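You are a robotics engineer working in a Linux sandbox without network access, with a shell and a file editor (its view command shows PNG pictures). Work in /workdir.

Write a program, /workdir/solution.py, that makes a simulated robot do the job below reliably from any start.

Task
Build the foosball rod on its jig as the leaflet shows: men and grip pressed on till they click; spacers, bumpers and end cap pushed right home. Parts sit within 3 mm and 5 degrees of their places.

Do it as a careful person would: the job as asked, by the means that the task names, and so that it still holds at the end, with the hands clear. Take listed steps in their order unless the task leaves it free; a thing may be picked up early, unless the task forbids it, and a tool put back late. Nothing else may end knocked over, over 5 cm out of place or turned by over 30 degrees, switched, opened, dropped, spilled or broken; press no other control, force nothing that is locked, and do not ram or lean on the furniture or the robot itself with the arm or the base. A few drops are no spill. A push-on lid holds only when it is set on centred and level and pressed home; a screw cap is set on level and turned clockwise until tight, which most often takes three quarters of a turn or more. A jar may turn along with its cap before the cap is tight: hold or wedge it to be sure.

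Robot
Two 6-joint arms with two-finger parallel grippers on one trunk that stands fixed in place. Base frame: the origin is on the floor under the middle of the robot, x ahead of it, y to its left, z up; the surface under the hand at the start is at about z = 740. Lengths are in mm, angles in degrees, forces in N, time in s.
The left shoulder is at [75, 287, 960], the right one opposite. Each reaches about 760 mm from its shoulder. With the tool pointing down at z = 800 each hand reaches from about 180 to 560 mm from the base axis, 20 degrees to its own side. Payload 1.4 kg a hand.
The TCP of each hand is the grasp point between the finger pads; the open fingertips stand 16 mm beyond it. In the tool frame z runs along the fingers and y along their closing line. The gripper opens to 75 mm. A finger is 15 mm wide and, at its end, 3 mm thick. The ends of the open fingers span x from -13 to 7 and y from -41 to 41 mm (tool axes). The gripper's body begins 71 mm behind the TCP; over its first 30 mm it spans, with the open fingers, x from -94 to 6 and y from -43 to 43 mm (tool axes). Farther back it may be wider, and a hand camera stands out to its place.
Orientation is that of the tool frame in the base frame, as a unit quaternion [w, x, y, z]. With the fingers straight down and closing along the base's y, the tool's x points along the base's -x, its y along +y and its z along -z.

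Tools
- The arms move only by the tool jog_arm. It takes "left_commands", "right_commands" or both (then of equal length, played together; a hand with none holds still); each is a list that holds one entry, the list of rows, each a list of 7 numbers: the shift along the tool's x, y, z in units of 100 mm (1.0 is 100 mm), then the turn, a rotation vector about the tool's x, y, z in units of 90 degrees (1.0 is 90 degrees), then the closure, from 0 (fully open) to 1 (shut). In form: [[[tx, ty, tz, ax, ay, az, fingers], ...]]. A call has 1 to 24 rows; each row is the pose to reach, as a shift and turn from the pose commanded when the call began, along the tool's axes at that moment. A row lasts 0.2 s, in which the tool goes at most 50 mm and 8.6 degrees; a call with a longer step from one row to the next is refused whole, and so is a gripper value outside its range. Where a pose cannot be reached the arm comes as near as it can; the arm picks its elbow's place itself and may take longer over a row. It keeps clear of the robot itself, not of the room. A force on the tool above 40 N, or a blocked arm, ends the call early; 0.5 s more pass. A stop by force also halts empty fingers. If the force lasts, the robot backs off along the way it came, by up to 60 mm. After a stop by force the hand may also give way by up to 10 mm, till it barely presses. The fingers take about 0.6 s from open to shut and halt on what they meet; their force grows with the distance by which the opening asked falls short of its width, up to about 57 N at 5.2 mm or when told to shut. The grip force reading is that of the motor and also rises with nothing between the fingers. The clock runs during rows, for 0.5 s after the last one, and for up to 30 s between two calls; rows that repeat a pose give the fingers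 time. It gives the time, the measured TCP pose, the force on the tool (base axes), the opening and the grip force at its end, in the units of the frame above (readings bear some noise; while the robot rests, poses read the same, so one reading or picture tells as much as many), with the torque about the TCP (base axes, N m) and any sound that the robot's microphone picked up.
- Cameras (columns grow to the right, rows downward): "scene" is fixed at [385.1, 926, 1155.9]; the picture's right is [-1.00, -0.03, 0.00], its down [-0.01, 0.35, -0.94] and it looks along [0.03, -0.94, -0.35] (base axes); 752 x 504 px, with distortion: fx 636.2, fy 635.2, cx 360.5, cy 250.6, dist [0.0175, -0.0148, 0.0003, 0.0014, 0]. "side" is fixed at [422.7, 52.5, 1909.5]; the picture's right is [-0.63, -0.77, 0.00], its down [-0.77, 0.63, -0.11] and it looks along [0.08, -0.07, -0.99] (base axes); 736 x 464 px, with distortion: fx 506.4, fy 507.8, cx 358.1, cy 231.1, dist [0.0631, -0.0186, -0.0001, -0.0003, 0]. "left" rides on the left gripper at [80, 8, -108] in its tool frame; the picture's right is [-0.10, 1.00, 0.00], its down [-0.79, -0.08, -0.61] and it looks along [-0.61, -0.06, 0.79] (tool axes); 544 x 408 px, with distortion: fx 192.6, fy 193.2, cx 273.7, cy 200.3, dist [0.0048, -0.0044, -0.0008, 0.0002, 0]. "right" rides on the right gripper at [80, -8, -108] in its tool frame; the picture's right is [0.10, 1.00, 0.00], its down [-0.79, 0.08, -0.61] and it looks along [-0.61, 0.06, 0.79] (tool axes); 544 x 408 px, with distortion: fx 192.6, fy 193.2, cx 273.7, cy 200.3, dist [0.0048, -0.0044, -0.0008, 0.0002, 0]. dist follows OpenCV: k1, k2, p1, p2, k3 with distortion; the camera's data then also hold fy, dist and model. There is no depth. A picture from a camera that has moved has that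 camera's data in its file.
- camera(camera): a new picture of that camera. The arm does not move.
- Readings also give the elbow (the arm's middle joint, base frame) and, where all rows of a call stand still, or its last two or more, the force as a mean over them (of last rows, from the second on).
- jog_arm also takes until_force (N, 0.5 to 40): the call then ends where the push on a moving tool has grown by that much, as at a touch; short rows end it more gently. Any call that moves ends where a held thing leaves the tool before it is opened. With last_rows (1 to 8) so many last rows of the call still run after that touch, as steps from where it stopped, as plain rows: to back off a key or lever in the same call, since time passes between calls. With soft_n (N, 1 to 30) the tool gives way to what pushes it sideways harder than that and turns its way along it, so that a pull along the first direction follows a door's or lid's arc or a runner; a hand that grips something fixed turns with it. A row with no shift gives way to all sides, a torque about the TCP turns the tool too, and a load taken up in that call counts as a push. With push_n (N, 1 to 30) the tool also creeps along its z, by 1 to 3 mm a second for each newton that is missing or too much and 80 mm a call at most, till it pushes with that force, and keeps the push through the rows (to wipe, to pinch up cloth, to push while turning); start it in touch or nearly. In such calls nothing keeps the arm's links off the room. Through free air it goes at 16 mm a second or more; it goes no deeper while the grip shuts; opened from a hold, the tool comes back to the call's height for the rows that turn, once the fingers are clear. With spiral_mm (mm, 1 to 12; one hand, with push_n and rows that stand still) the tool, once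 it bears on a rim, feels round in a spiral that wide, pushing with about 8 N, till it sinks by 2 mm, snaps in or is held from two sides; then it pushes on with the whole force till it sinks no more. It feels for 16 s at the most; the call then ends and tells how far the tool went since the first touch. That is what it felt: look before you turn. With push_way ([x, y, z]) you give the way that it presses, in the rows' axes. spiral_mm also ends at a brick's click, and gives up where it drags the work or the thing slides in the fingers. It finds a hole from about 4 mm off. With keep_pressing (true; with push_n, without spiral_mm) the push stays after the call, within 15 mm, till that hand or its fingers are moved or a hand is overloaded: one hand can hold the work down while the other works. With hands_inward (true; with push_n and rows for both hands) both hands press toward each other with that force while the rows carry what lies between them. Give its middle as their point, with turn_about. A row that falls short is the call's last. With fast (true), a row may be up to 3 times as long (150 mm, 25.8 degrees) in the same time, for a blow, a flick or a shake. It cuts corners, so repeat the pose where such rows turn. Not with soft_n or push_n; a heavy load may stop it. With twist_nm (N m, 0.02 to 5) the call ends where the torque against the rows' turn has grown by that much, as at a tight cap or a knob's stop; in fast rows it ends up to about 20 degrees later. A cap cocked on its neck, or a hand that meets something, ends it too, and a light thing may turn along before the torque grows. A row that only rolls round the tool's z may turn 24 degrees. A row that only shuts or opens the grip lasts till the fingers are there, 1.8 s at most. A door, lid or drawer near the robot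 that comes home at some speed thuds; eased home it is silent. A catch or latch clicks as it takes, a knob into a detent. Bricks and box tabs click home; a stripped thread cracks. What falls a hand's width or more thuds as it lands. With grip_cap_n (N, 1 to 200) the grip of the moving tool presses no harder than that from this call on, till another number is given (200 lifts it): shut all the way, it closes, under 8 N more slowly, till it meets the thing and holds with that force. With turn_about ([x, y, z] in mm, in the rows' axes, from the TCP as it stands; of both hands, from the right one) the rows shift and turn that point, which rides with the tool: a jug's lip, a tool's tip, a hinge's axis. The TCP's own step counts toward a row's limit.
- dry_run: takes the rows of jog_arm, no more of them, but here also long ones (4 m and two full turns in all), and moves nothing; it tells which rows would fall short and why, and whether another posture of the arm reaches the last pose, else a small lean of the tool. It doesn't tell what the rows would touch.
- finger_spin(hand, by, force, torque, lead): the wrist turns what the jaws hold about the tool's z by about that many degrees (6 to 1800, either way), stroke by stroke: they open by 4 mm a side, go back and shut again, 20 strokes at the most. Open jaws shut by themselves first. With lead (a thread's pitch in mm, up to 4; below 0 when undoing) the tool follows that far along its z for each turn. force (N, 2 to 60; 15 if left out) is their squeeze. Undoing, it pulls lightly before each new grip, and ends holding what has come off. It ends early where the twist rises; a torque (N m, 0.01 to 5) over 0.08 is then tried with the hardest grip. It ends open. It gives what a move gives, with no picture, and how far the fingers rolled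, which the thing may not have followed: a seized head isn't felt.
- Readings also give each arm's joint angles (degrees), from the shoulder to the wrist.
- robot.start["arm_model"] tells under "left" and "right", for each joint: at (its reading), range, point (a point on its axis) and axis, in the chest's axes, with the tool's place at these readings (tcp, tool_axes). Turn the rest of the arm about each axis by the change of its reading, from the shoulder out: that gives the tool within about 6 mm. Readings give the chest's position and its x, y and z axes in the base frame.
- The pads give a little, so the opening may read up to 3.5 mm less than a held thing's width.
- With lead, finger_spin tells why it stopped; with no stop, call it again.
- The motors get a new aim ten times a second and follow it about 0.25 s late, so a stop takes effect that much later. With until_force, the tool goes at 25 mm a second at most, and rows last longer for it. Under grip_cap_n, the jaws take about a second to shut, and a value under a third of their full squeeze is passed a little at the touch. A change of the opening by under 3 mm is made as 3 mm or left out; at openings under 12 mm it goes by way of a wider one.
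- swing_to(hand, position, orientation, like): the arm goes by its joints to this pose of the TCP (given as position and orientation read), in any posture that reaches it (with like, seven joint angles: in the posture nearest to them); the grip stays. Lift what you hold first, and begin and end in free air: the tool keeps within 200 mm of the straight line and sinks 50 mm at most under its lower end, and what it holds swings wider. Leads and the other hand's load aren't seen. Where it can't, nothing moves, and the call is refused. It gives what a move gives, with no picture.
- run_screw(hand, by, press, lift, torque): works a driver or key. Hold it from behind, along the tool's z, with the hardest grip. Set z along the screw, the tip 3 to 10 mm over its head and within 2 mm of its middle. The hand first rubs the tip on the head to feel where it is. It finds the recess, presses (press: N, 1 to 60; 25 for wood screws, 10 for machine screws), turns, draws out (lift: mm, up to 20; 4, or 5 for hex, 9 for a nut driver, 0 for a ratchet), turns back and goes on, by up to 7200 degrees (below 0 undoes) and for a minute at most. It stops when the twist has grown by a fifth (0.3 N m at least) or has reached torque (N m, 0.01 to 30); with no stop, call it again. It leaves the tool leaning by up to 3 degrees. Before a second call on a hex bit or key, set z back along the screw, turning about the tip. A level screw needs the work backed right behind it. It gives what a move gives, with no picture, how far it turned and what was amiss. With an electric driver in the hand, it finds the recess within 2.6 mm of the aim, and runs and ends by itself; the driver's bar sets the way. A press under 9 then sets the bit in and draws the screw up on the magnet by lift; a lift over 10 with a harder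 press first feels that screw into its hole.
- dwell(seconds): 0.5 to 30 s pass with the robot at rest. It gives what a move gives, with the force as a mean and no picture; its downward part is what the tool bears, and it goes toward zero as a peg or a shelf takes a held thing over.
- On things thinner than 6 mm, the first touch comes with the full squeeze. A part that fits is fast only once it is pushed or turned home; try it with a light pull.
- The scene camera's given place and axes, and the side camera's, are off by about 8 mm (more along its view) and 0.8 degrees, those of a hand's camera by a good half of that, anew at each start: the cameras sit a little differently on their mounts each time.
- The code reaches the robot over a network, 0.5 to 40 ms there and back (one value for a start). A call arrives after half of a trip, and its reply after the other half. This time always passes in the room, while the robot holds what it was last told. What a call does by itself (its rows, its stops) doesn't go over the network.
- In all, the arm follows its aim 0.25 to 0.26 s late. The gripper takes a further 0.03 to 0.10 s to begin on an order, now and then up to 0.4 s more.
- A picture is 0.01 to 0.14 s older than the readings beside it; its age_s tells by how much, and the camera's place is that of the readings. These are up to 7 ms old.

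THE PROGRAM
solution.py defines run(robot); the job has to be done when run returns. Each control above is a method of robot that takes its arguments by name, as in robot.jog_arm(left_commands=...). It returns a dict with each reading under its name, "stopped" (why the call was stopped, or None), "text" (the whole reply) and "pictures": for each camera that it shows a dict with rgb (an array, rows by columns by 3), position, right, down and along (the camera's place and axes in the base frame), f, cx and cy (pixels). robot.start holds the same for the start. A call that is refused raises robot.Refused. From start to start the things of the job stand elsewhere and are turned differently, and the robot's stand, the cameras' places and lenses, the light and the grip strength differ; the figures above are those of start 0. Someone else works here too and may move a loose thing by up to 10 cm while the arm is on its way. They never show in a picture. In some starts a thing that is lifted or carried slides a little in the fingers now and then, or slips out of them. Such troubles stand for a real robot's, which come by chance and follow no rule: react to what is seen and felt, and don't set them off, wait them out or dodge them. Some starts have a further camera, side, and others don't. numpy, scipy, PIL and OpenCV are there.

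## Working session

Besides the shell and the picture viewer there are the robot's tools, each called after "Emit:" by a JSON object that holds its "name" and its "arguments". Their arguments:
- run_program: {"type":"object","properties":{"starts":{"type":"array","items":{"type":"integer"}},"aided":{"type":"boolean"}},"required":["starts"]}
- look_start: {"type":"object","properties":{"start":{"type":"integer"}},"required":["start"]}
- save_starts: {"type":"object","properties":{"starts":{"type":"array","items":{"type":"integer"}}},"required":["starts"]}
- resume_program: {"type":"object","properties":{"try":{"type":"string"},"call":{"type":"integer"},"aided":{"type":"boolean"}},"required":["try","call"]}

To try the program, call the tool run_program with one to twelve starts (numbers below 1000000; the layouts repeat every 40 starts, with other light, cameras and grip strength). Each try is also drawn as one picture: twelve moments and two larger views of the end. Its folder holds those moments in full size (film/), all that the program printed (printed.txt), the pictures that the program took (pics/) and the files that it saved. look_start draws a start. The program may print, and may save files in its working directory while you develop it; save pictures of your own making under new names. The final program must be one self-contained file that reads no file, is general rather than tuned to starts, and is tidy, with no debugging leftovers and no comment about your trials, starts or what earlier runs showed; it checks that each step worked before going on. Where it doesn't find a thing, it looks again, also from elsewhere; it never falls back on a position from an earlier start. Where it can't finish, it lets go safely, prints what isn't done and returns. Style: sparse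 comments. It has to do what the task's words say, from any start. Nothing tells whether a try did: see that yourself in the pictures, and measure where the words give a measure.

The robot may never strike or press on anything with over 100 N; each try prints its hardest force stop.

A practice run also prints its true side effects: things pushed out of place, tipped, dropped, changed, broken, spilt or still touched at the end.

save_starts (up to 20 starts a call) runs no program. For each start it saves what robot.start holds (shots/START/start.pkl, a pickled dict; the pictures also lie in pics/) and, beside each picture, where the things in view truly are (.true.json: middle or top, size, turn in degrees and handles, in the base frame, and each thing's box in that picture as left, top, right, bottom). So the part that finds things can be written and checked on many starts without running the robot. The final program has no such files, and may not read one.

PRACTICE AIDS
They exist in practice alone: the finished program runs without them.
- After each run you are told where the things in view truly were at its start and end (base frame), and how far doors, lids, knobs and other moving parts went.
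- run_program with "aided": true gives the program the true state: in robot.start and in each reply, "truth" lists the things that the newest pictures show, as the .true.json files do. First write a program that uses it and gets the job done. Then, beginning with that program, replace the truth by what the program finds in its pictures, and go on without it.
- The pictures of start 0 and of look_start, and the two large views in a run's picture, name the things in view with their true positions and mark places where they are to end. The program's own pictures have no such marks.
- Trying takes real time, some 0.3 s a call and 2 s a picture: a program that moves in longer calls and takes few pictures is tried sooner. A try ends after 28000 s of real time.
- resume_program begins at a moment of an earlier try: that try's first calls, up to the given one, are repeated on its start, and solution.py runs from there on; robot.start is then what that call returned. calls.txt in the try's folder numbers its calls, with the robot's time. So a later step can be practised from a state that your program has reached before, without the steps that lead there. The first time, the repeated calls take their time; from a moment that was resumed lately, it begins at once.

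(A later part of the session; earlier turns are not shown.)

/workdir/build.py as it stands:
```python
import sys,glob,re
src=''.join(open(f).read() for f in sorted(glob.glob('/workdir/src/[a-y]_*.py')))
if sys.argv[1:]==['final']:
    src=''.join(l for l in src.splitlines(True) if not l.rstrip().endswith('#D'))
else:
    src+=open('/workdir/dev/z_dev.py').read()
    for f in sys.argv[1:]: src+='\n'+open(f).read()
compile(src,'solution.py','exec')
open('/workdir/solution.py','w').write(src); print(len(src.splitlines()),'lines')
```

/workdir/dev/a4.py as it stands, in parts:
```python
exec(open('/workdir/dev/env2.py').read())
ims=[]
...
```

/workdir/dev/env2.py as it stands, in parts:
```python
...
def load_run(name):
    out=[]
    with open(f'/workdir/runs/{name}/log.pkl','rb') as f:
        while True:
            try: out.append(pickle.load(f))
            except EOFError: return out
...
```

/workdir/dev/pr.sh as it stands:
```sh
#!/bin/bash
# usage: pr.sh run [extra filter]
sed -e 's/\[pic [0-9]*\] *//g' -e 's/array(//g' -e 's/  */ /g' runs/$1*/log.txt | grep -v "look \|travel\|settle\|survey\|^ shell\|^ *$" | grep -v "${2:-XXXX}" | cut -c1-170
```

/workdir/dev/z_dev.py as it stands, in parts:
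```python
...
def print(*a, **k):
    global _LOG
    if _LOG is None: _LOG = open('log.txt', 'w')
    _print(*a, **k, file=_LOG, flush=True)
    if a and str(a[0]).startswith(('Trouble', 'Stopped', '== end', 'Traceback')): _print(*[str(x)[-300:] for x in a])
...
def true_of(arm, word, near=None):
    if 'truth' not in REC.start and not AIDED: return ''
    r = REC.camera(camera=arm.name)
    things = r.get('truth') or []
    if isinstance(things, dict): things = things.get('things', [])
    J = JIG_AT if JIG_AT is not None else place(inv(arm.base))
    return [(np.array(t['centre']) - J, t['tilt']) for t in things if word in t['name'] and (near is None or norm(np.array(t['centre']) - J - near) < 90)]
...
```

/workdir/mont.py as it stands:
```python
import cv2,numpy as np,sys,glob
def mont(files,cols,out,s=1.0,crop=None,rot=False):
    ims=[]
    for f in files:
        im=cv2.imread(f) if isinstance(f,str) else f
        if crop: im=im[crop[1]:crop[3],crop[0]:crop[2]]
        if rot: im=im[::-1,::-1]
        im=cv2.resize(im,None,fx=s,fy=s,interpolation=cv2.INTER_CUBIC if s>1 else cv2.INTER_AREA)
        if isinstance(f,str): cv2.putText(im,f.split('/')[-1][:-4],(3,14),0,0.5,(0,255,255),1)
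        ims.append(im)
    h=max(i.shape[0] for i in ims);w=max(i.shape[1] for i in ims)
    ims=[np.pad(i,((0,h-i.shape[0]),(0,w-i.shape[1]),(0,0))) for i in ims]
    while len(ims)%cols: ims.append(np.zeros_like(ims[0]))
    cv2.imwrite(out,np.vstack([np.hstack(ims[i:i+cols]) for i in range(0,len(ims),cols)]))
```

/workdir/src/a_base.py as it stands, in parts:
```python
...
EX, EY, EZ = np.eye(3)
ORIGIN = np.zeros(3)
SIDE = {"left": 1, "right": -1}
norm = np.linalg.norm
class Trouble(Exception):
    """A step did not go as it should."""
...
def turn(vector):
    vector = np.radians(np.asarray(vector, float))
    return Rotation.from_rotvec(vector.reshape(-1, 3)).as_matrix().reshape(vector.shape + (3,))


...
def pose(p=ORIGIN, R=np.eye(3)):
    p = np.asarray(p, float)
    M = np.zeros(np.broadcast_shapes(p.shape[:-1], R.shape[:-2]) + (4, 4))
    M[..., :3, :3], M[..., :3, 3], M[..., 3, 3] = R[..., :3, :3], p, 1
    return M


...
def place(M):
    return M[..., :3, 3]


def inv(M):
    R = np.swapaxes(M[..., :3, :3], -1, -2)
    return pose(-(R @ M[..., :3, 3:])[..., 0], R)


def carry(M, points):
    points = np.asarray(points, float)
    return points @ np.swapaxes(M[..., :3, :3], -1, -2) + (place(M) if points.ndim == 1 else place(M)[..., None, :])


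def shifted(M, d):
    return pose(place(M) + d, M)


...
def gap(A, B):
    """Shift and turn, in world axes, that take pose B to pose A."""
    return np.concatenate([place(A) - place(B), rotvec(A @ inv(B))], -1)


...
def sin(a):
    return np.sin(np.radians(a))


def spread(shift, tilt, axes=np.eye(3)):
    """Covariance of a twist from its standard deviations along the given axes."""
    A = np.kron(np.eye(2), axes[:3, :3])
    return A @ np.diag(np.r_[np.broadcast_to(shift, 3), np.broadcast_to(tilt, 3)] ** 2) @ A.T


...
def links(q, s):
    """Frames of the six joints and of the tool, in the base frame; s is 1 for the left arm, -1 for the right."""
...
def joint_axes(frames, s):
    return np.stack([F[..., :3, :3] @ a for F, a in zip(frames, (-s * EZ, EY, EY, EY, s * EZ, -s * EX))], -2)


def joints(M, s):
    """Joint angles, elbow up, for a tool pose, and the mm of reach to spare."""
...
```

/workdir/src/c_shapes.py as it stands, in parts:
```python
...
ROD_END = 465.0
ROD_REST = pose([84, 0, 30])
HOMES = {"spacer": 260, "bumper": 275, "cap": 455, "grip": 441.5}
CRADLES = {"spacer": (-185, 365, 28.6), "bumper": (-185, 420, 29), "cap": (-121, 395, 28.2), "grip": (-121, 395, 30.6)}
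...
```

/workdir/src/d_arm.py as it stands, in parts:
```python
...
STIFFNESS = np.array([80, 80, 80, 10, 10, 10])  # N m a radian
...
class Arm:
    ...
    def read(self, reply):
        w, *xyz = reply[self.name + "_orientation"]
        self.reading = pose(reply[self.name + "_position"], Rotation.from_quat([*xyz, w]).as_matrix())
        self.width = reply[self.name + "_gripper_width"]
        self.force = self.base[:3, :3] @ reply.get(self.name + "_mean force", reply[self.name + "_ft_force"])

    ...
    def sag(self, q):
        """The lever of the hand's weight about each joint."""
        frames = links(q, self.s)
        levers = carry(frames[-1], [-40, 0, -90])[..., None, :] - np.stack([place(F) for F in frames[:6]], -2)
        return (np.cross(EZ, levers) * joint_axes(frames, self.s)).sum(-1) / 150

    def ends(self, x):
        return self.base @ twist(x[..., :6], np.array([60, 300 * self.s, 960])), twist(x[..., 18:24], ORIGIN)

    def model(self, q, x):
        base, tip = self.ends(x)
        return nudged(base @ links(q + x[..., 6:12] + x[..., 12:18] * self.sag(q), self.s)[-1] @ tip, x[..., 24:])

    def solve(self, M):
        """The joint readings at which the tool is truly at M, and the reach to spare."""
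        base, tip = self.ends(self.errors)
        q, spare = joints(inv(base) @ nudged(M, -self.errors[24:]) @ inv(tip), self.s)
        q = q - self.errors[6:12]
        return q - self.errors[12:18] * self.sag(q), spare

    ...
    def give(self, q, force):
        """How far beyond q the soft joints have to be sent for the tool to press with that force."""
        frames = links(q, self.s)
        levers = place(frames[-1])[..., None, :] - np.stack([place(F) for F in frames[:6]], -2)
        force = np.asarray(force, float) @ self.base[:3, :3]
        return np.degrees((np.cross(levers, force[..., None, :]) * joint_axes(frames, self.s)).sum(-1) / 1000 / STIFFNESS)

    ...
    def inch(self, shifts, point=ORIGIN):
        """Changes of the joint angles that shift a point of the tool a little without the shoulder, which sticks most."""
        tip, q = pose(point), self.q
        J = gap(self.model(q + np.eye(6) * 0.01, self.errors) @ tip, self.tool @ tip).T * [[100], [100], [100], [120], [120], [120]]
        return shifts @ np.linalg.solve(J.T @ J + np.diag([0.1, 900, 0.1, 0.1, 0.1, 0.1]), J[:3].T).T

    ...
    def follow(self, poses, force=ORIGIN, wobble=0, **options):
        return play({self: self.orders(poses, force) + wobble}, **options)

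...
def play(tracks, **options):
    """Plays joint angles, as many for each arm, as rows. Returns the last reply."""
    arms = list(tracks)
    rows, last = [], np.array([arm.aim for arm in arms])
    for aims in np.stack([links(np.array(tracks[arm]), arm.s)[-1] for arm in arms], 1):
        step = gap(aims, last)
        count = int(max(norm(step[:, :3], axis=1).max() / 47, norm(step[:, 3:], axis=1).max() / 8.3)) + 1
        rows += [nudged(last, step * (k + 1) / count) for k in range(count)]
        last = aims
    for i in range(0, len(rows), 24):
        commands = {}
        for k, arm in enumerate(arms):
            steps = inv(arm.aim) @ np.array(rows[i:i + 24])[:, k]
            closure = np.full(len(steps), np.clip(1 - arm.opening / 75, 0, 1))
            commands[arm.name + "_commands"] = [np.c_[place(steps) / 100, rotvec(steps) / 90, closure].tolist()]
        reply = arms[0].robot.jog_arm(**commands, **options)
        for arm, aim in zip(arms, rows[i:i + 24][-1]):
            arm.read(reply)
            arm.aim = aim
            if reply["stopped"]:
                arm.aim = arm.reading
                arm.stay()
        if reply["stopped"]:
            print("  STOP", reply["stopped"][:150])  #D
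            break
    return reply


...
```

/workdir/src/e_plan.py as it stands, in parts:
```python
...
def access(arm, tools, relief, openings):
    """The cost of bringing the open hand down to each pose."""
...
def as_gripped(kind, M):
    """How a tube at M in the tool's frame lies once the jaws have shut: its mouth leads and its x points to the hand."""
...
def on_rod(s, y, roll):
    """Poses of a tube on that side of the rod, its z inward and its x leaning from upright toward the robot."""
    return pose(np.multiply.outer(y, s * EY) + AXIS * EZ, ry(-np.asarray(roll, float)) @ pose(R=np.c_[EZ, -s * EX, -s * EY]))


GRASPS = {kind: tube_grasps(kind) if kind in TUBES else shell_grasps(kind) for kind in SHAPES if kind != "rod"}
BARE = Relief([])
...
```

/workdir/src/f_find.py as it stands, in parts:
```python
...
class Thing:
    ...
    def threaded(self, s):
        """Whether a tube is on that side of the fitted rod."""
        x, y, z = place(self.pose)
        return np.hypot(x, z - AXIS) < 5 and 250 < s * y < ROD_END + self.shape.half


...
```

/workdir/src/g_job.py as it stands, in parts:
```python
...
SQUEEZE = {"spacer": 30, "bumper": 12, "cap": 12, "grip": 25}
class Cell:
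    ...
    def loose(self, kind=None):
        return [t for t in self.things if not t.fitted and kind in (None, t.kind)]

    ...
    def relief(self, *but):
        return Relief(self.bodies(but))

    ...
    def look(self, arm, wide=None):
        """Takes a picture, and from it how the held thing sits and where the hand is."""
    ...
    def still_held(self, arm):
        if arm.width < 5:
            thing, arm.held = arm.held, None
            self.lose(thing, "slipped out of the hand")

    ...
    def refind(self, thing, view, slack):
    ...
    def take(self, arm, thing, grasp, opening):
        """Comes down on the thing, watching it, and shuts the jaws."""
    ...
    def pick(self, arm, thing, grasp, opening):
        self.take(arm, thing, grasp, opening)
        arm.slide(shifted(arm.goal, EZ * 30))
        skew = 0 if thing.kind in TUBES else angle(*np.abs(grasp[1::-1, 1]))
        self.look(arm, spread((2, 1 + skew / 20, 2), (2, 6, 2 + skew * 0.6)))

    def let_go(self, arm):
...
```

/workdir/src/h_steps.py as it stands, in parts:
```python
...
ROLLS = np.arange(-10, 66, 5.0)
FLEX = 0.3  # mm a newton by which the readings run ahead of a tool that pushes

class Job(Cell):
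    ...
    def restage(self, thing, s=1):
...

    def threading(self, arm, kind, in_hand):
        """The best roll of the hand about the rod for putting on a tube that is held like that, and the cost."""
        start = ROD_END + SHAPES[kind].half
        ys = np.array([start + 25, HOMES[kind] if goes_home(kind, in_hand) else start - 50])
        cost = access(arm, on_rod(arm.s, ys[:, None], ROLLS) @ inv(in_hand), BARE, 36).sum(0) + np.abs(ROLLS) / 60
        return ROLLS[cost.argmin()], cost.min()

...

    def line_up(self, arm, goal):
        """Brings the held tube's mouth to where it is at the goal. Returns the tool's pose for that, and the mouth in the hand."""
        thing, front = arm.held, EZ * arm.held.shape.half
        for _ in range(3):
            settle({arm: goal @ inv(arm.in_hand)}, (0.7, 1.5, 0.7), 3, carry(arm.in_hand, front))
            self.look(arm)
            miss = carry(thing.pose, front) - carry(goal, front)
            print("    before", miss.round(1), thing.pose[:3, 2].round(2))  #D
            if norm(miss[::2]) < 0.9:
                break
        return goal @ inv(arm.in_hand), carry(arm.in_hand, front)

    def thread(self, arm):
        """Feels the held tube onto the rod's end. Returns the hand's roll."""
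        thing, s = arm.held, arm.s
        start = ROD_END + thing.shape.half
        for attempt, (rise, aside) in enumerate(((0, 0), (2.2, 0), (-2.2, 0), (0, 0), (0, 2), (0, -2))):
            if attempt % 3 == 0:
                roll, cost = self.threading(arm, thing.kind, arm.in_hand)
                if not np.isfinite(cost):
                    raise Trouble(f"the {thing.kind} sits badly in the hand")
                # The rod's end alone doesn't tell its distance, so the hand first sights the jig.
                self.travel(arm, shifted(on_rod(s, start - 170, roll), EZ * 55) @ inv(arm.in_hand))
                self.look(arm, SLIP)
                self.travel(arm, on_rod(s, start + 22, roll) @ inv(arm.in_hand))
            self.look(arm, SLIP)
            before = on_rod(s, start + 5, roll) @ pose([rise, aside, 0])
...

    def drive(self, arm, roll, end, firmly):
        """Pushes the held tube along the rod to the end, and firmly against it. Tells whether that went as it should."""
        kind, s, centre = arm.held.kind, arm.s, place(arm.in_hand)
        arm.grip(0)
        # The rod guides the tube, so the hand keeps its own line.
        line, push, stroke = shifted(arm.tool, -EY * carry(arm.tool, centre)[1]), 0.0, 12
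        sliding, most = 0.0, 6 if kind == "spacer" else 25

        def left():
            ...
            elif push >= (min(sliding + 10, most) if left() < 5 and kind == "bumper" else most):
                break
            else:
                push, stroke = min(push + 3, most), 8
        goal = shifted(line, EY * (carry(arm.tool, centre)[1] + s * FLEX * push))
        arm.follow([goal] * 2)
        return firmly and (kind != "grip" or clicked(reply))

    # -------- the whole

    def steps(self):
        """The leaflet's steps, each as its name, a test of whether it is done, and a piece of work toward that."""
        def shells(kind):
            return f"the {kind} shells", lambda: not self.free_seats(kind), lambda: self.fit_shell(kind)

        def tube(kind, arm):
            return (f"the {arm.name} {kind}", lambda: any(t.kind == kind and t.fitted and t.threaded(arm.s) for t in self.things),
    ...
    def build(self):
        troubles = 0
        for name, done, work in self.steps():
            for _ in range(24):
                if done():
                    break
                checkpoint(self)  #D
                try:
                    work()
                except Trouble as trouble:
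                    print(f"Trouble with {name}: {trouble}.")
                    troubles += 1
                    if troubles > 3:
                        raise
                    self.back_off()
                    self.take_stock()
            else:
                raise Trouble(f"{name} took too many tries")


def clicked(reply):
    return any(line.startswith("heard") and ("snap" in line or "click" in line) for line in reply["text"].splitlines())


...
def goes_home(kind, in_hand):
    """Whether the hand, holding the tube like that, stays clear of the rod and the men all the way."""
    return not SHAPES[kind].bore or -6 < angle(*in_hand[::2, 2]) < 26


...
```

Emit:
{"name": "resume_program", "arguments": {"try": "017_start24", "call": 609, "aided": true}}

```text
start 24: the program ran to its end; ended at 942 s after 230 calls; force stops 0; side effects: none; picture: runs/019_start24/film.png
truly, at the start (base frame, mm): plain man shell middle [349.0, 551.0, 747.0], turned 161.0 degrees; plain man shell middle [386.0, 286.0, 747.0], turned -107.0 degrees; plain man shell middle [390.0, 174.0, 747.0], turned -94.0 degrees; plain man shell middle [393.0, 120.0, 747.0], turned -90.0 degrees; plain man shell middle [395.0, 65.0, 747.0], turned -97.0 degrees; spare foosball rod middle [629.0, 20.0, 770.0], turned 0.0 degrees; spacer ring middle [360.0, 385.0, 769.0], turned 180.0 degrees; rod bumper middle [360.0, 448.0, 769.0], turned 142.0 degrees; rod end cap middle [424.0, 415.0, 768.0], turned 90.0 degrees; spacer ring middle [360.0, -345.0, 769.0], turned 0.0 degrees; rod bumper middle [360.0, -400.0, 769.0], turned 24.0 degrees; striped man shell middle [391.0, 3.0, 747.0], turned -86.0 degrees; striped man shell middle [380.0, -55.0, 747.0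], turned -90.0 degrees; striped man shell middle [382.0, -174.0, 747.0], turned 82.0 degrees; striped man shell middle [382.0, -262.0, 747.0], turned 96.0 degrees; striped man shell middle [555.0, -379.0, 747.0], turned 43.0 degrees
truly, at the end (base frame, mm): plain man shell middle [528.0, -100.0, 781.0], turned -90.0 degrees; plain man shell middle [527.0, 260.0, 781.0], turned -90.0 degrees; plain man shell middle [527.0, 140.0, 781.0], turned -90.0 degrees; plain man shell middle [527.0, 20.0, 781.0], turned -90.0 degrees; plain man shell middle [528.0, -220.0, 781.0], turned -90.0 degrees; spare foosball rod middle [545.0, 19.0, 788.0], turned -180.0 degrees; spacer ring middle [545.0, 280.0, 787.0], turned 180.0 degrees; rod bumper middle [544.0, 295.0, 787.0], turned -180.0 degrees; rod end cap middle [544.0, 477.0, 787.0], turned 179.0 degrees; rod bumper middle [546.0, -258.0, 787.0], turned 0.0 degrees; striped man shell middle [527.0, 259.0, 795.0], turned -89.0 degrees; striped man shell middle [528.0, -220.0, 795.0], turned -90.0 degrees; striped man shell middle [527.0, 139.0, 795.0], turned -89.0 degrees; striped man shell middle [528.0, -101.0, 795.0], turned -90.0 degrees; striped man shell middle [555.0, -379.0, 747.0], turned 43.0 degrees; rod grip middle [546.0, -431.0, 787.0], turned 1.0 degrees
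== end 839 t=941.8 cpu=18
```

```bash
cd /workdir; dev/pr.sh 019 'tube\|  end\|in hand\|^ end' | cut -c1-150
```

```text
 gone striped [-400. 0. 0.] 0.00
missing []
== checkpoint 633 t=734.0 cpu=9
bumper at [-185. 429. 29.] [ 0.01 1. -0. ] left grasp 155 cost 0.8
 refind 0.73 87 [-0.1 0.5 -0. -0.6 -0.3 0.7]
 refind 0.73 90 [ 0.1 -0.1 0. -0.3 -0.6 0.1]
 gripped 24.4 10.7 [-0.8 0.6 -1.8 -0.2 1.2 -0.1]
 before [-0.3 -0.4 -0.3] [-0. -1. 0.01]
 TRUE [ -0.21 479.61 46.95] [([ 0., 480., 48.]), 91)]
 enter 0 2.9 [-0.4 0.6 -0.3] 24.1 [([ 0., 473., 48.]), 91)]
 enter 3 4.5 [ 1.48 3.71 -0.59] 24.1 [([ 0., 471., 48.]), 91)]
 enter 5 20.5 [ 1.68 3.41 -1.19] 26.7 [([ -1., 455., 48.]), 93)]
 drive 0.0 12 172.2 [ 1. -0.1 0.9 0.1 0.5] [0.09 0.96 0.57] 26.4 [([ 0., 447., 48.]), 92)]
 drive 0 24 153.9 [ 0.4 -0.2 0.8 0.1 0.4] [0.78 1.29 0.03] 26.4 [([ -1., 429., 48.]), 92)]
 drive 0.3 45 112.9 [1. 0.1 0.8 0.3 0.3] [0.83 1.03 0.28] 26.4 [([ 0., 388., 48.]), 92)]
 drive 0.0 45 73.9 [ 1. -0.2 0.9 0.4 0.3] [0.91 1.45 0.23] 26.4 [([ 0., 349., 48.]), 92)]
 drive 0.4 45 32.0 [ 1. -0.5 0.8 0.1 0.2] [0.57 0.98 0.54] 26.4 [([ 0., 307., 48.]), 92)]
 drive 0 32 8.4 [ 0.9 -0.3 0.7 0.2 0.6] [0.65 1.49 0.53] 26.4 [([ 0., 284., 48.]), 92)]
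 drive 0.5 8 -0.1 [ 0.5 -0.1 0.7 -0.1 0.1] [ 0.66 0.03 -0.66] 26.4 [([ 0., 276., 48.]), 92)]
 drive 0 5 -0.3 [ 0.7 -0.5 1. -0. 0.3] [0.44 0.72 0.04] 26.4 [([ 0., 275., 48.]), 92)]
 drive 3 5 -0.8 [ 0.5 0. 0.7 -0.1 0.5] [ 0.57 4.08 -0.65] 26.4 [([ 0., 275., 48.]), 92)]
 drive 6 5 -1.6 [ 0.3 0.1 0.5 -0.1 0.4] [ 0.89 6.27 -1.74] 26.4 [([ 0., 275., 48.]), 92)]
 drive 9 5 -2.1 [ 0.2 -0.2 0.4 -0.1 0.6] [ 0.62 9.6 -0.26] 26.4 [([ 0., 275., 48.]), 92)]
 drive 12 5 -2.7 [ 0.4 0.2 0.2 -0.1 0.5] [-0.55 12.62 -0.37] 26.4 [([ 0., 275., 48.]), 92)]
 refind 0.61 65 [-1.1 -1.3 -0.4 0.5 -0. 0.1]
 left at [ -1.1 275.6 47. ] True
== checkpoint 689 t=789.3 cpu=11
bumper at [-185. -420. 29.] [ 0. -1. 0.] right grasp 60 cost 0.8
 refind 0.57 73 [-0. -0.5 -0.1 -0.5 -8.6 -0.5]
 refind 0.64 87 [-0.3 0.2 -0.1 1.3 -2.4 -0.2]
 gripped 24.1 10.3 [-0.9 1.3 -2.1 0. 0.7 -0.2]
 before [-0.6 0.1 -0.3] [0. 1. 0.01]
 TRUE [ -0.6 -479.9 47.04] [([ 1., -481., 45.]), 90)]
 enter 0 3.0 [ 0.91 -1. 1.3 ] 24.1 [([ 1., -472., 47.]), 89)]
 enter 3 4.6 [-0.37 -4. 0.49] 24.1 [([ 1., -471., 47.]), 90)]
 enter 5 28.3 [-1.8 0.39 -1.3 ] 26.4 [([ 0., -448., 48.]), 92)]
 drive 0.0 12 162.6 [ 0.7 -0.3 -0.6 0.2 -0. ] [ 0.52 -0.79 0.24] 26.1 [([ 0., -438., 48.]), 92)]
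 drive 0 24 141.6 [ 0.2 -0.6 -0.5 -0.1 -0.2] [ 1.11 -0.72 -0.01] 26.1 [([ 0., -417., 48.]), 92)]
 drive 0 45 100.4 [ 0.6 -0.8 -0.4 0.3 -0.3] [ 1.04 -0.78 0.05] 26.1 [([ 0., -376., 48.]), 92)]
 drive 0 45 57.7 [ 0.7 -0.8 -0.2 0. -0.3] [ 1.03 -0.74 -0.5 ] 26.1 [([ 1., -333., 48.]), 92)]
 drive 0 45 16.8 [ 0.6 -1.4 -0.7 0.3 -0.2] [ 0.12 -0.98 1.17] 26.1 [([ 1., -292., 48.]), 92)]
 drive 0 17 0.2 [ 0.4 -1.1 -0.4 -0.1 -0.1] [ 0.81 -0.36 -0.44] 26.1 [([ 0., -275., 48.]), 92)]
 drive 0 5 0.1 [ 0.4 -1.3 -0.9 -0. -0.5] [ 0.53 -1.84 -0.45] 26.1 [([ 1., -275., 48.]), 92)]
 drive 3 5 -0.5 [ 0.6 -0.9 -0.6 -0.1 -0.4] [-0.19 -3.62 -0.81] 26.1 [([ 0., -275., 48.]), 92)]
 drive 6 5 -0.7 [ 0.7 -0.8 -0.3 0. -0.5] [ 0.62 -6.89 -0.41] 26.1 [([ 1., -275., 48.]), 92)]
 drive 9 5 -1.0 [ 0.8 -0.4 -0.5 -0.3 -0.7] [ 0.24 -10.54 0.36] 26.1 [([ 0., -275., 48.]), 91)]
 drive 12 5 -1.4 [ 1.1 -0.1 -0.5 -0.3 -0.6] [ -0.06 -13.39 -0.47] 26.1 [([ 1., -275., 48.]), 91)]
 refind 0.71 79 [-0.5 1. -0.3 -0.3 -0.1 0.2]
 left at [ -0.5 -275.8 47.1] True
== checkpoint 740 t=843.3 cpu=13
cap at [-121. 395. 28.] [-0. -1. -0.] left grasp 109 cost 0.9
 refind 0.78 42 [-0. -0.3 -0.1 -0.1 0.1 0.5]
 refind 0.76 59 [-0. -0. -0.2 -1.5 0.6 -1.1]
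 gripped 22.0 11.5 [-0.8 0.6 0. -0.1 -0.1 0.8]
 before [-0.9 -0.6 -0. ] [-0.01 -1. 0.03]
 before [-0.9 -0.5 0. ] [-0.01 -1. 0.03]
 before [0.5 0.3 0.1] [-0. -1. 0.02]
 TRUE [ 0.57 483.28 47.18] [([ 1., 484., 47.]), 88)]
 enter 0 6.2 [1.49 1.81 1.2 ] 23.8 [([ 0., 471., 47.]), 90)]
 enter 3 21.9 [0.4 0.4 0.2] 23.8 [([ -1., 457., 47.]), 92)]
 drive 0.0 5 1.3 [-0.3 0.4 0.6 -0.7 0.5] [ 1.15 1.39 -0.28] 23.5 [([ -1., 457., 47.]), 91)]
 drive 3.0 5 0.3 [-0.2 0.6 0.3 -0.4 0.3] [ 0.99 3.64 -1.61] 23.5 [([ -1., 457., 48.]), 91)]
 drive 6.0 5 -1.0 [-0.9 0.2 0. -0.2 0.3] [ 0.42 5.99 -0.88] 23.5 [([ -1., 457., 48.]), 91)]
 drive 9.0 5 -1.5 [-0.8 0.2 -0.1 -0.1 0.4] [ 0.09 9.65 -0.78] 23.5 [([ -1., 456., 48.]), 91)]
 drive 12.0 5 -2.2 [-0.5 -0.1 -0.5 -0.1 0.3] [-0.95 12.04 0.12] 23.5 [([ -1., 456., 48.]), 91)]
 drive 15.0 5 -2.8 [-0.1 -0.3 -0.3 -0.7 0.5] [ 0.79 16.05 -0.52] 23.5 [([ -1., 456., 47.]), 91)]
 drive 18.0 5 -3.5 [-0.2 0.1 -0.2 -1. 0.3] [-0.16 18.62 -1.56] 23.5 [([ -1., 456., 48.]), 91)]
 drive 21.0 5 -4.3 [ 0.1 0.1 -0.3 -0.9 0.4] [-1.12 20.73 -0.96] 23.5 [([ -1., 456., 48.]), 91)]
 STOP stopped in row 3 (left hand): the arm was blocked; the commanded pose is now the measured one
 drive 24.0 5 8.6 [ 2.3 0.5 3.1 -0.9 0.9] [-0.76 24.25 -1.02] 23.5 [([ 1., 458., 48.]), 89)]
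 refind 0.75 40 [ 0.5 -0.5 0.1 -0.1 -0. 0.1]
 left at [ 0.5 456.6 47.5] True
== checkpoint 790 t=891.4 cpu=16
grip at [-121. -394. 31.] [0. 1. 0.] right grasp 10 cost 0.8
 refind 0.52 114 [ 0.6 -0.6 0.1 -0.5 1. -0.4]
 refind 0.63 130 [-0.3 0.2 0.2 -0.6 -0.2 0. ]
 gripped 29.6 22.3 [-2.1 -0.5 -2.1 0.2 1.4 0.2]
 before [0.7 0.7 0.7] [ 0. 1. -0.]
 before [ 0.1 1.1 -0.2] [0. 1. 0.]
 TRUE [ -0.14 -525.86 47.17] []
 enter 0 4.0 [-2.4 0.49 -1. ] 28.7 []
 enter 3 17.6 [ 0.5 -1.19 -1.9 ] 31.6 []
 drive 0.0 12 58.7 [ 0.7 0.2 -0.8 -0.1 -0.5] [ 0.39 -1.43 0.33] 31.3 []
 drive 3.0 8 57.0 [ 1.1 0.5 -0.6 0. -0.3] [-0.38 -3.26 -0.53] 31.3 []
 drive 6.0 8 55.9 [ 1.8 0.5 -0.3 0.2 -0.5] [-0. -7.41 0.27] 31.3 []
 drive 9.0 8 53.0 [ 1.1 0.5 -0.2 0.1 -0.2] [ 0.89 -10.16 -0.36] 31.3 []
 drive 12.0 8 50.4 [ 1.8 0.8 -0. -0.1 -0.2] [ -0.89 -12.54 0.34] 31.3 []
 drive 15.0 8 48.4 [ 2.1 0.9 0.1 -0.3 -0.2] [ -1.18 -15.41 -0.37] 31.3 []
 drive 18.0 8 45.3 [ 2.7 1.4 0.1 -0.3 0.1] [ -0.84 -17.89 -0.69] 31.3 []
 STOP stopped in row 3 (right hand): the arm was blocked; the commanded pose is now the measured one
 drive 21.0 8 12.2 [1.4 1. 1.1 2.5 1.3] [ 0.14 -16.52 -1.03] 31.3 []
 refind 0.60 127 [-0.2 1.7 -0. -0.9 -0. 0. ]
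 left at [ -0.2 -450.4 47.1] False
== end 839 t=941.8 cpu=18
```

```bash
cd /workdir; cat > dev/a5.py <<'E'
exec(open('/workdir/dev/env2.py').read())
for name in sys.argv[1:]:
    log=load_run(name); aim={}
    def rd(r,a):
        w,*x=r[a+'_orientation']; return pose(r[a+'_position'],Rotation.from_quat([*x,w]).as_matrix())
    for a in SIDE: aim[a]=rd(log[0][2],a)
    hist=[]
    for i,(n,kw,r) in enumerate(log):
        if n!='jog_arm': continue
        for a in SIDE:
            if a+'_commands' in kw:
                row=np.array(kw[a+'_commands'][0][-1]); A=aim[a]@pose(row[:3]*100,turn(row[3:6]*90))
                d=joints(A,SIDE[a])[0]-joints(rd(r,a),SIDE[a])[0]
                hist.append(f"{i} {a} {d.round(1)} gap {norm(gap(A,rd(r,a))[:3]):.0f} {norm(gap(A,rd(r,a))[3:]):.0f} F {r[a+'_ft_force']} {r['stopped']}")
                aim[a]=rd(r,a) if r['stopped'] else A
        if r['stopped']: print('\n'.join(h[:170] for h in hist[-3:])); print(r['text'][:300].replace('\n',' | ')); print()
E
python3 dev/a5.py 019_start24 017_start24
```

```text
171 left [  6.8   0.8   1.2  11.9 -14.1   0.4] gap 114 22 F [0.1, 18.1, -1.3] None
173 left [  7.8   0.8   1.8  13.4 -16.6   0.3] gap 131 25 F [-0.1, 21.2, -1.0] None
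175 left [  9.1   1.    2.8  16.  -22.1   0.9] gap 161 32 F [0.4, 3.0, -0.4] stopped in row 3 (left hand): the arm was blocked; the commanded pose is now the measured one
time: 887.2 | left_position: [541.7, 477.3, 798.1] | left_orientation: [0.116, -0.671, 0.72, -0.131] | left_ft_force: [0.4, 3.0, -0.4] | left_mean force: [-0.6, 24.25, -1.08] | left_torque: [0.06, 0.0, 0.0] | left_gripper_width: 23.5 | left_gripper_force: 48.0 | left_joint angles: [-27.9, 52.5, 0.0, 73.7, 36.9, 79.

220 right [  5.4  -0.2   2.4   7.6 -12.    0.1] gap 91 17 F [-0.2, -14.3, -0.5] None
222 right [  6.3  -0.2   3.1   8.7 -14.4   0.3] gap 107 20 F [-0.8, -17.0, -0.8] None
224 right [  4.3   0.4   3.    7.9 -17.5  -1.5] gap 96 21 F [-0.2, -0.9, -0.9] stopped in row 3 (right hand): the arm was blocked; the commanded pose is now the measured 
time: 937.4 | left_position: [522.6, 471.1, 844.2] | left_orientation: [0.058, -0.665, 0.723, -0.177] | left_ft_force: [-1.0, -0.3, 0.3] | left_mean force: [0.4, -0.12, -0.14] | left_torque: [-0.05, 0.04, -0.03] | left_gripper_width: 33.6 | left_gripper_force: 0.1 | left_joint angles: [-30.5, 50.1, 0.0, 68.5, 50.2,

452 right [  7.1   1.7   0.6  11.1 -13.4   0.3] gap 109 21 F [1.2, -20.1, -0.5] None
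454 right [  8.2   1.6   1.3  12.3 -15.7   0.4] gap 126 24 F [-0.5, -20.3, 0.1] None
456 right [  9.5   1.8   2.3  13.4 -21.2   1. ] gap 152 30 F [-2.6, -0.5, 1.4] stopped in row 3 (right hand): the arm was blocked; the commanded pose is now the measured 
time: 917.7 | left_position: [525.3, 293.0, 843.0] | left_orientation: [0.108, -0.674, 0.719, -0.132] | left_ft_force: [0.1, -0.7, 0.3] | left_mean force: [0.22, -0.3, -0.2] | left_torque: [0.02, -0.01, -0.03] | left_gripper_width: 36.2 | left_gripper_force: 0.0 | left_joint angles: [-6.1, 33.3, 0.0, 96.8, 30.7, 85
```

```bash
cd /workdir; python3 - <<'E'
p='src/d_arm.py'; s=open(p).read()
s=s.replace('''        frames = links(q, self.s)
        levers = place(frames[-1])[..., None, :] - np.stack([place(F) for F in frames[:6]], -2)
        force = np.asarray(force, float) @ self.base[:3, :3]
        return np.degrees((np.cross(levers, force[..., None, :]) * joint_axes(frames, self.s)).sum(-1) / 1000 / STIFFNESS)
''','''        frames = links(q, self.s)
        point = place(self.in_hand) if self.held and self.held.kind != "rod" else ORIGIN
        levers = carry(frames[-1], point)[..., None, :] - np.stack([place(F) for F in frames[:6]], -2)
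        force = np.asarray(force, float) @ self.base[:3, :3]
        return np.degrees((np.cross(levers, force[..., None, :]) * joint_axes(frames, self.s)).sum(-1) / 1000 / STIFFNESS)

    def strength(self, M, way):
        """The force that way with which the tool can press at M before the arm counts as blocked."""
        return 16.3 / np.abs(self.give(self.solve(M)[0], way)).max(-1)
''')
open(p,'w').write(s)

p='src/h_steps.py'; s=open(p).read()
s=s.replace("FLEX = 0.3  #","PUSH = {\"spacer\": 6, \"bumper\": 14, \"cap\": 17, \"grip\": 30}\nFLEX = 0.47  #")
old=s[s.index("    def threading(self"):s.index("    def line_up(self")]
new='''    def threading(self, arm, kind, in_hand, start):
        """The best roll of the hand about the rod for taking a tube, held like that, on from start, and the cost."""
        ys = np.array([start, HOMES[kind] if goes_home(kind, in_hand) else ROD_END - 45])
        tools = on_rod(arm.s, ys[:, None], ROLLS) @ inv(in_hand)
        cost = access(arm, tools, BARE, 36).sum(0) + np.abs(ROLLS) / 60
        cost += np.maximum(min(PUSH[kind], 26) - arm.strength(tools[1], EY), 0) / 4
        return ROLLS[cost.argmin()], cost.min()

    def fit_tube(self, kind, arm):
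        """Puts a tube on that arm's end of the rod, or else lays it where it can be taken for that."""
        G, s = GRASPS[kind], arm.s
        thing = min(self.loose(kind), key=lambda t: norm(place(t.pose) - [-100, 400 * s, 0]) - 300 * t.threaded(s), default=None)
        if thing is None:
            raise Trouble(f"a {kind} wasn't found")
        if thing.threaded(s):
            y = abs(thing.pose[1, 3])
            options = [(*self.threading(arm, kind, inv(G.tools[k]), y), k) for k in range(0, len(G.tools), 96)
                       if G.final[k] and goes_home(kind, inv(G.tools[k]))]
            roll, _, k = min(options, key=lambda o: o[1] + G.costs[o[2]] / 2)
            thing.pose = on_rod(s, y, roll)
            self.take(arm, thing, G.tools[k], G.openings[k])
        else:
            picks = np.where(G.final, access(arm, thing.pose @ G.tools, self.relief(thing), G.openings) + G.costs, np.inf)
            start = ROD_END + thing.shape.half + 25
            cost, k = min((picks[k] + self.threading(arm, kind, as_gripped(kind, inv(G.tools[k])), start)[1], k)
                          for k in np.argsort(picks)[:24])
            if cost > 6:
                return self.restage(thing, s)
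            print(f"{kind} at {place(thing.pose).round()} {thing.pose[:3, 2].round(2)} {arm.name} grasp {k} cost {cost:.1f}")  #D
            self.pick(arm, thing, G.tools[k], G.openings[k])
            roll = self.thread(arm)
        home = goes_home(kind, arm.in_hand)
        done = self.drive(arm, HOMES[kind] if home else ROD_END - 40, home)
        y = s * carry(arm.tool, place(arm.in_hand))[1]
        self.let_go(arm)
        thing.pose = on_rod(s, y, roll)
        self.refind(thing, self.look(arm), spread((0.5, 4, 0.5), 1))
        print("    left at", place(thing.pose).round(1), done)  #D
        thing.fitted = done and abs(s * thing.pose[1, 3] - HOMES[kind]) < 3.5
        if thing.fitted:
            thing.pose = on_rod(s, s * thing.pose[1, 3], 0)

'''
s=s.replace(old,new)
s=s.replace("roll, cost = self.threading(arm, thing.kind, arm.in_hand)","roll, cost = self.threading(arm, thing.kind, arm.in_hand, start + 25)")
old=s[s.index("    def drive(self"):s.index("    # -------- the whole")]
new='''    def drive(self, arm, end, firmly):
        """Pushes the held tube along the rod to the end, and firmly against it. Tells whether that went as it should."""
        kind, s, centre = arm.held.kind, arm.s, place(arm.in_hand)
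        # The rod guides the tube, so the hand keeps its own line.
        line, push, stroke = shifted(arm.tool, -EY * carry(arm.tool, centre)[1]), 0.0, 12

        def left():
            return s * carry(arm.tool, centre)[1] - end + FLEX * max(s * arm.force[1], 0)

        for _ in range(45):
            before, most = left(), min(PUSH[kind], arm.strength(arm.tool, EY))
            if before < 5 and not firmly:
                break
            stroke = min(stroke, max(before, 5))
            goal = shifted(line, EY * (carry(arm.tool, centre)[1] - s * stroke))
            way = [*arm.way(goal, 8), *[goal] * (4 if push > 2 and before > 12 else 1)]
            t = np.arange(len(way))[::-1]
            wobble = np.c_[sin(t * 90), 0 * t, sin(t * 120)] * 2 * (push > 2 and before > 12)
            reply = arm.follow(way, -s * EY * push, arm.inch(wobble, centre), grip_cap_n=max(SQUEEZE[kind], 2 * push))
            print("    drive", round(push, 1), round(stroke), round(left(), 1), gap(arm.tool, goal)[[0, 2, 3, 4, 5]].round(1), arm.force, arm.width, true_of(arm, kind, carry(arm.tool, centre)))  #D
            self.still_held(arm)
            if clicked(reply) or reply["stopped"]:
                break
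            if before - left() > stroke / 2 and before > 6:
                push, stroke = min(max(s * arm.force[1] - 1, 0), most), min(2 * stroke, 45)
            elif push > most - 0.5:
                break
            else:
                push, stroke = min(push + 3, most), 8
        goal = shifted(line, EY * (carry(arm.tool, centre)[1] + s * FLEX * max(s * arm.force[1], 0)))
        arm.follow([goal] * 2)
        return firmly and (kind != "grip" or clicked(reply))

'''
s=s.replace(old,new)
s=s.replace("if troubles > 3:","if troubles > 6:")
open(p,'w').write(s)
p='src/c_shapes.py'; s=open(p).read()
s=s.replace('"cap": 455,','"cap": 456,')
open(p,'w').write(s)
E
python3 - <<'E'
exec(open('/workdir/dev/env2.py').read())
G=GRASPS['grip']
for k in range(0,len(G.tools),48): print(k,G.costs[k],G.openings[k],G.final[k],inv(G.tools[k])[:3,2].round(2),place(inv(G.tools[k])).round())
E
python3 build.py
```

```text
0 0.0 46 True [0.98 0.   0.17] [-26.  -0.   4.]
48 0.5 46 True [-0.98  0.   -0.17] [-26.   0.   4.]
96 0.1 46 True [1. 0. 0.] [-27.  -0.   9.]
144 0.6 46 True [-1.  0. -0.] [-27.   0.   9.]
192 0.1 46 True [0.94 0.   0.34] [-24.  -0.   0.]
240 0.6 46 False [-0.94  0.   -0.34] [-24.   0.   0.]
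288 1.0 46 True [ 0.97  0.   -0.26] [-28.  -0.  17.]
336 1.5 46 True [-0.97  0.    0.26] [-28.  -0.  17.]
384 1.0 46 True [0.87 0.   0.5 ] [-21.  -0.  -3.]
432 1.5 46 False [-0.87  0.   -0.5 ] [-21.  -0.  -3.]
480 1.2 46 True [0.77 0.   0.64] [-27.  -0. -14.]
528 1.7 46 False [-0.77  0.   -0.64] [-27.   0. -14.]
576 1.5 46 True [0.64 0.   0.77] [-23.  -0. -19.]
624 2.0 46 False [-0.64  0.   -0.77] [-23.  -0. -19.]
672 1.6 46 True [0.77 0.   0.64] [-5. -0.  4.]
720 2.1 46 False [-0.77  0.   -0.64] [-5.  0.  4.]
768 1.9 46 True [0.64 0.   0.77] [-4. -0.  3.]
816 2.4 46 False [-0.64  0.   -0.77] [-4. -0.  3.]
864 3.0 46 False [0.34 0.   0.94] [-12.  -0. -26.]
912 3.5 46 False [-0.34  0.   -0.94] [-12.  -0. -26.]
960 3.0 46 False [0. 0. 1.] [  0.  -0. -30.]
1008 3.5 46 False [ 0.  0. -1.] [  0.  -0. -30.]
1056 3.3 46 False [0.34 0.   0.94] [ 1. -0. 12.]
1104 3.8 46 False [-0.34  0.   -0.94] [ 1.  0. 12.]
1152 3.3 46 False [0. 0. 1.] [ 0. -0. 10.]
1200 3.8 46 False [ 0.  0. -1.] [ 0.  0. 10.]
1892 lines
```

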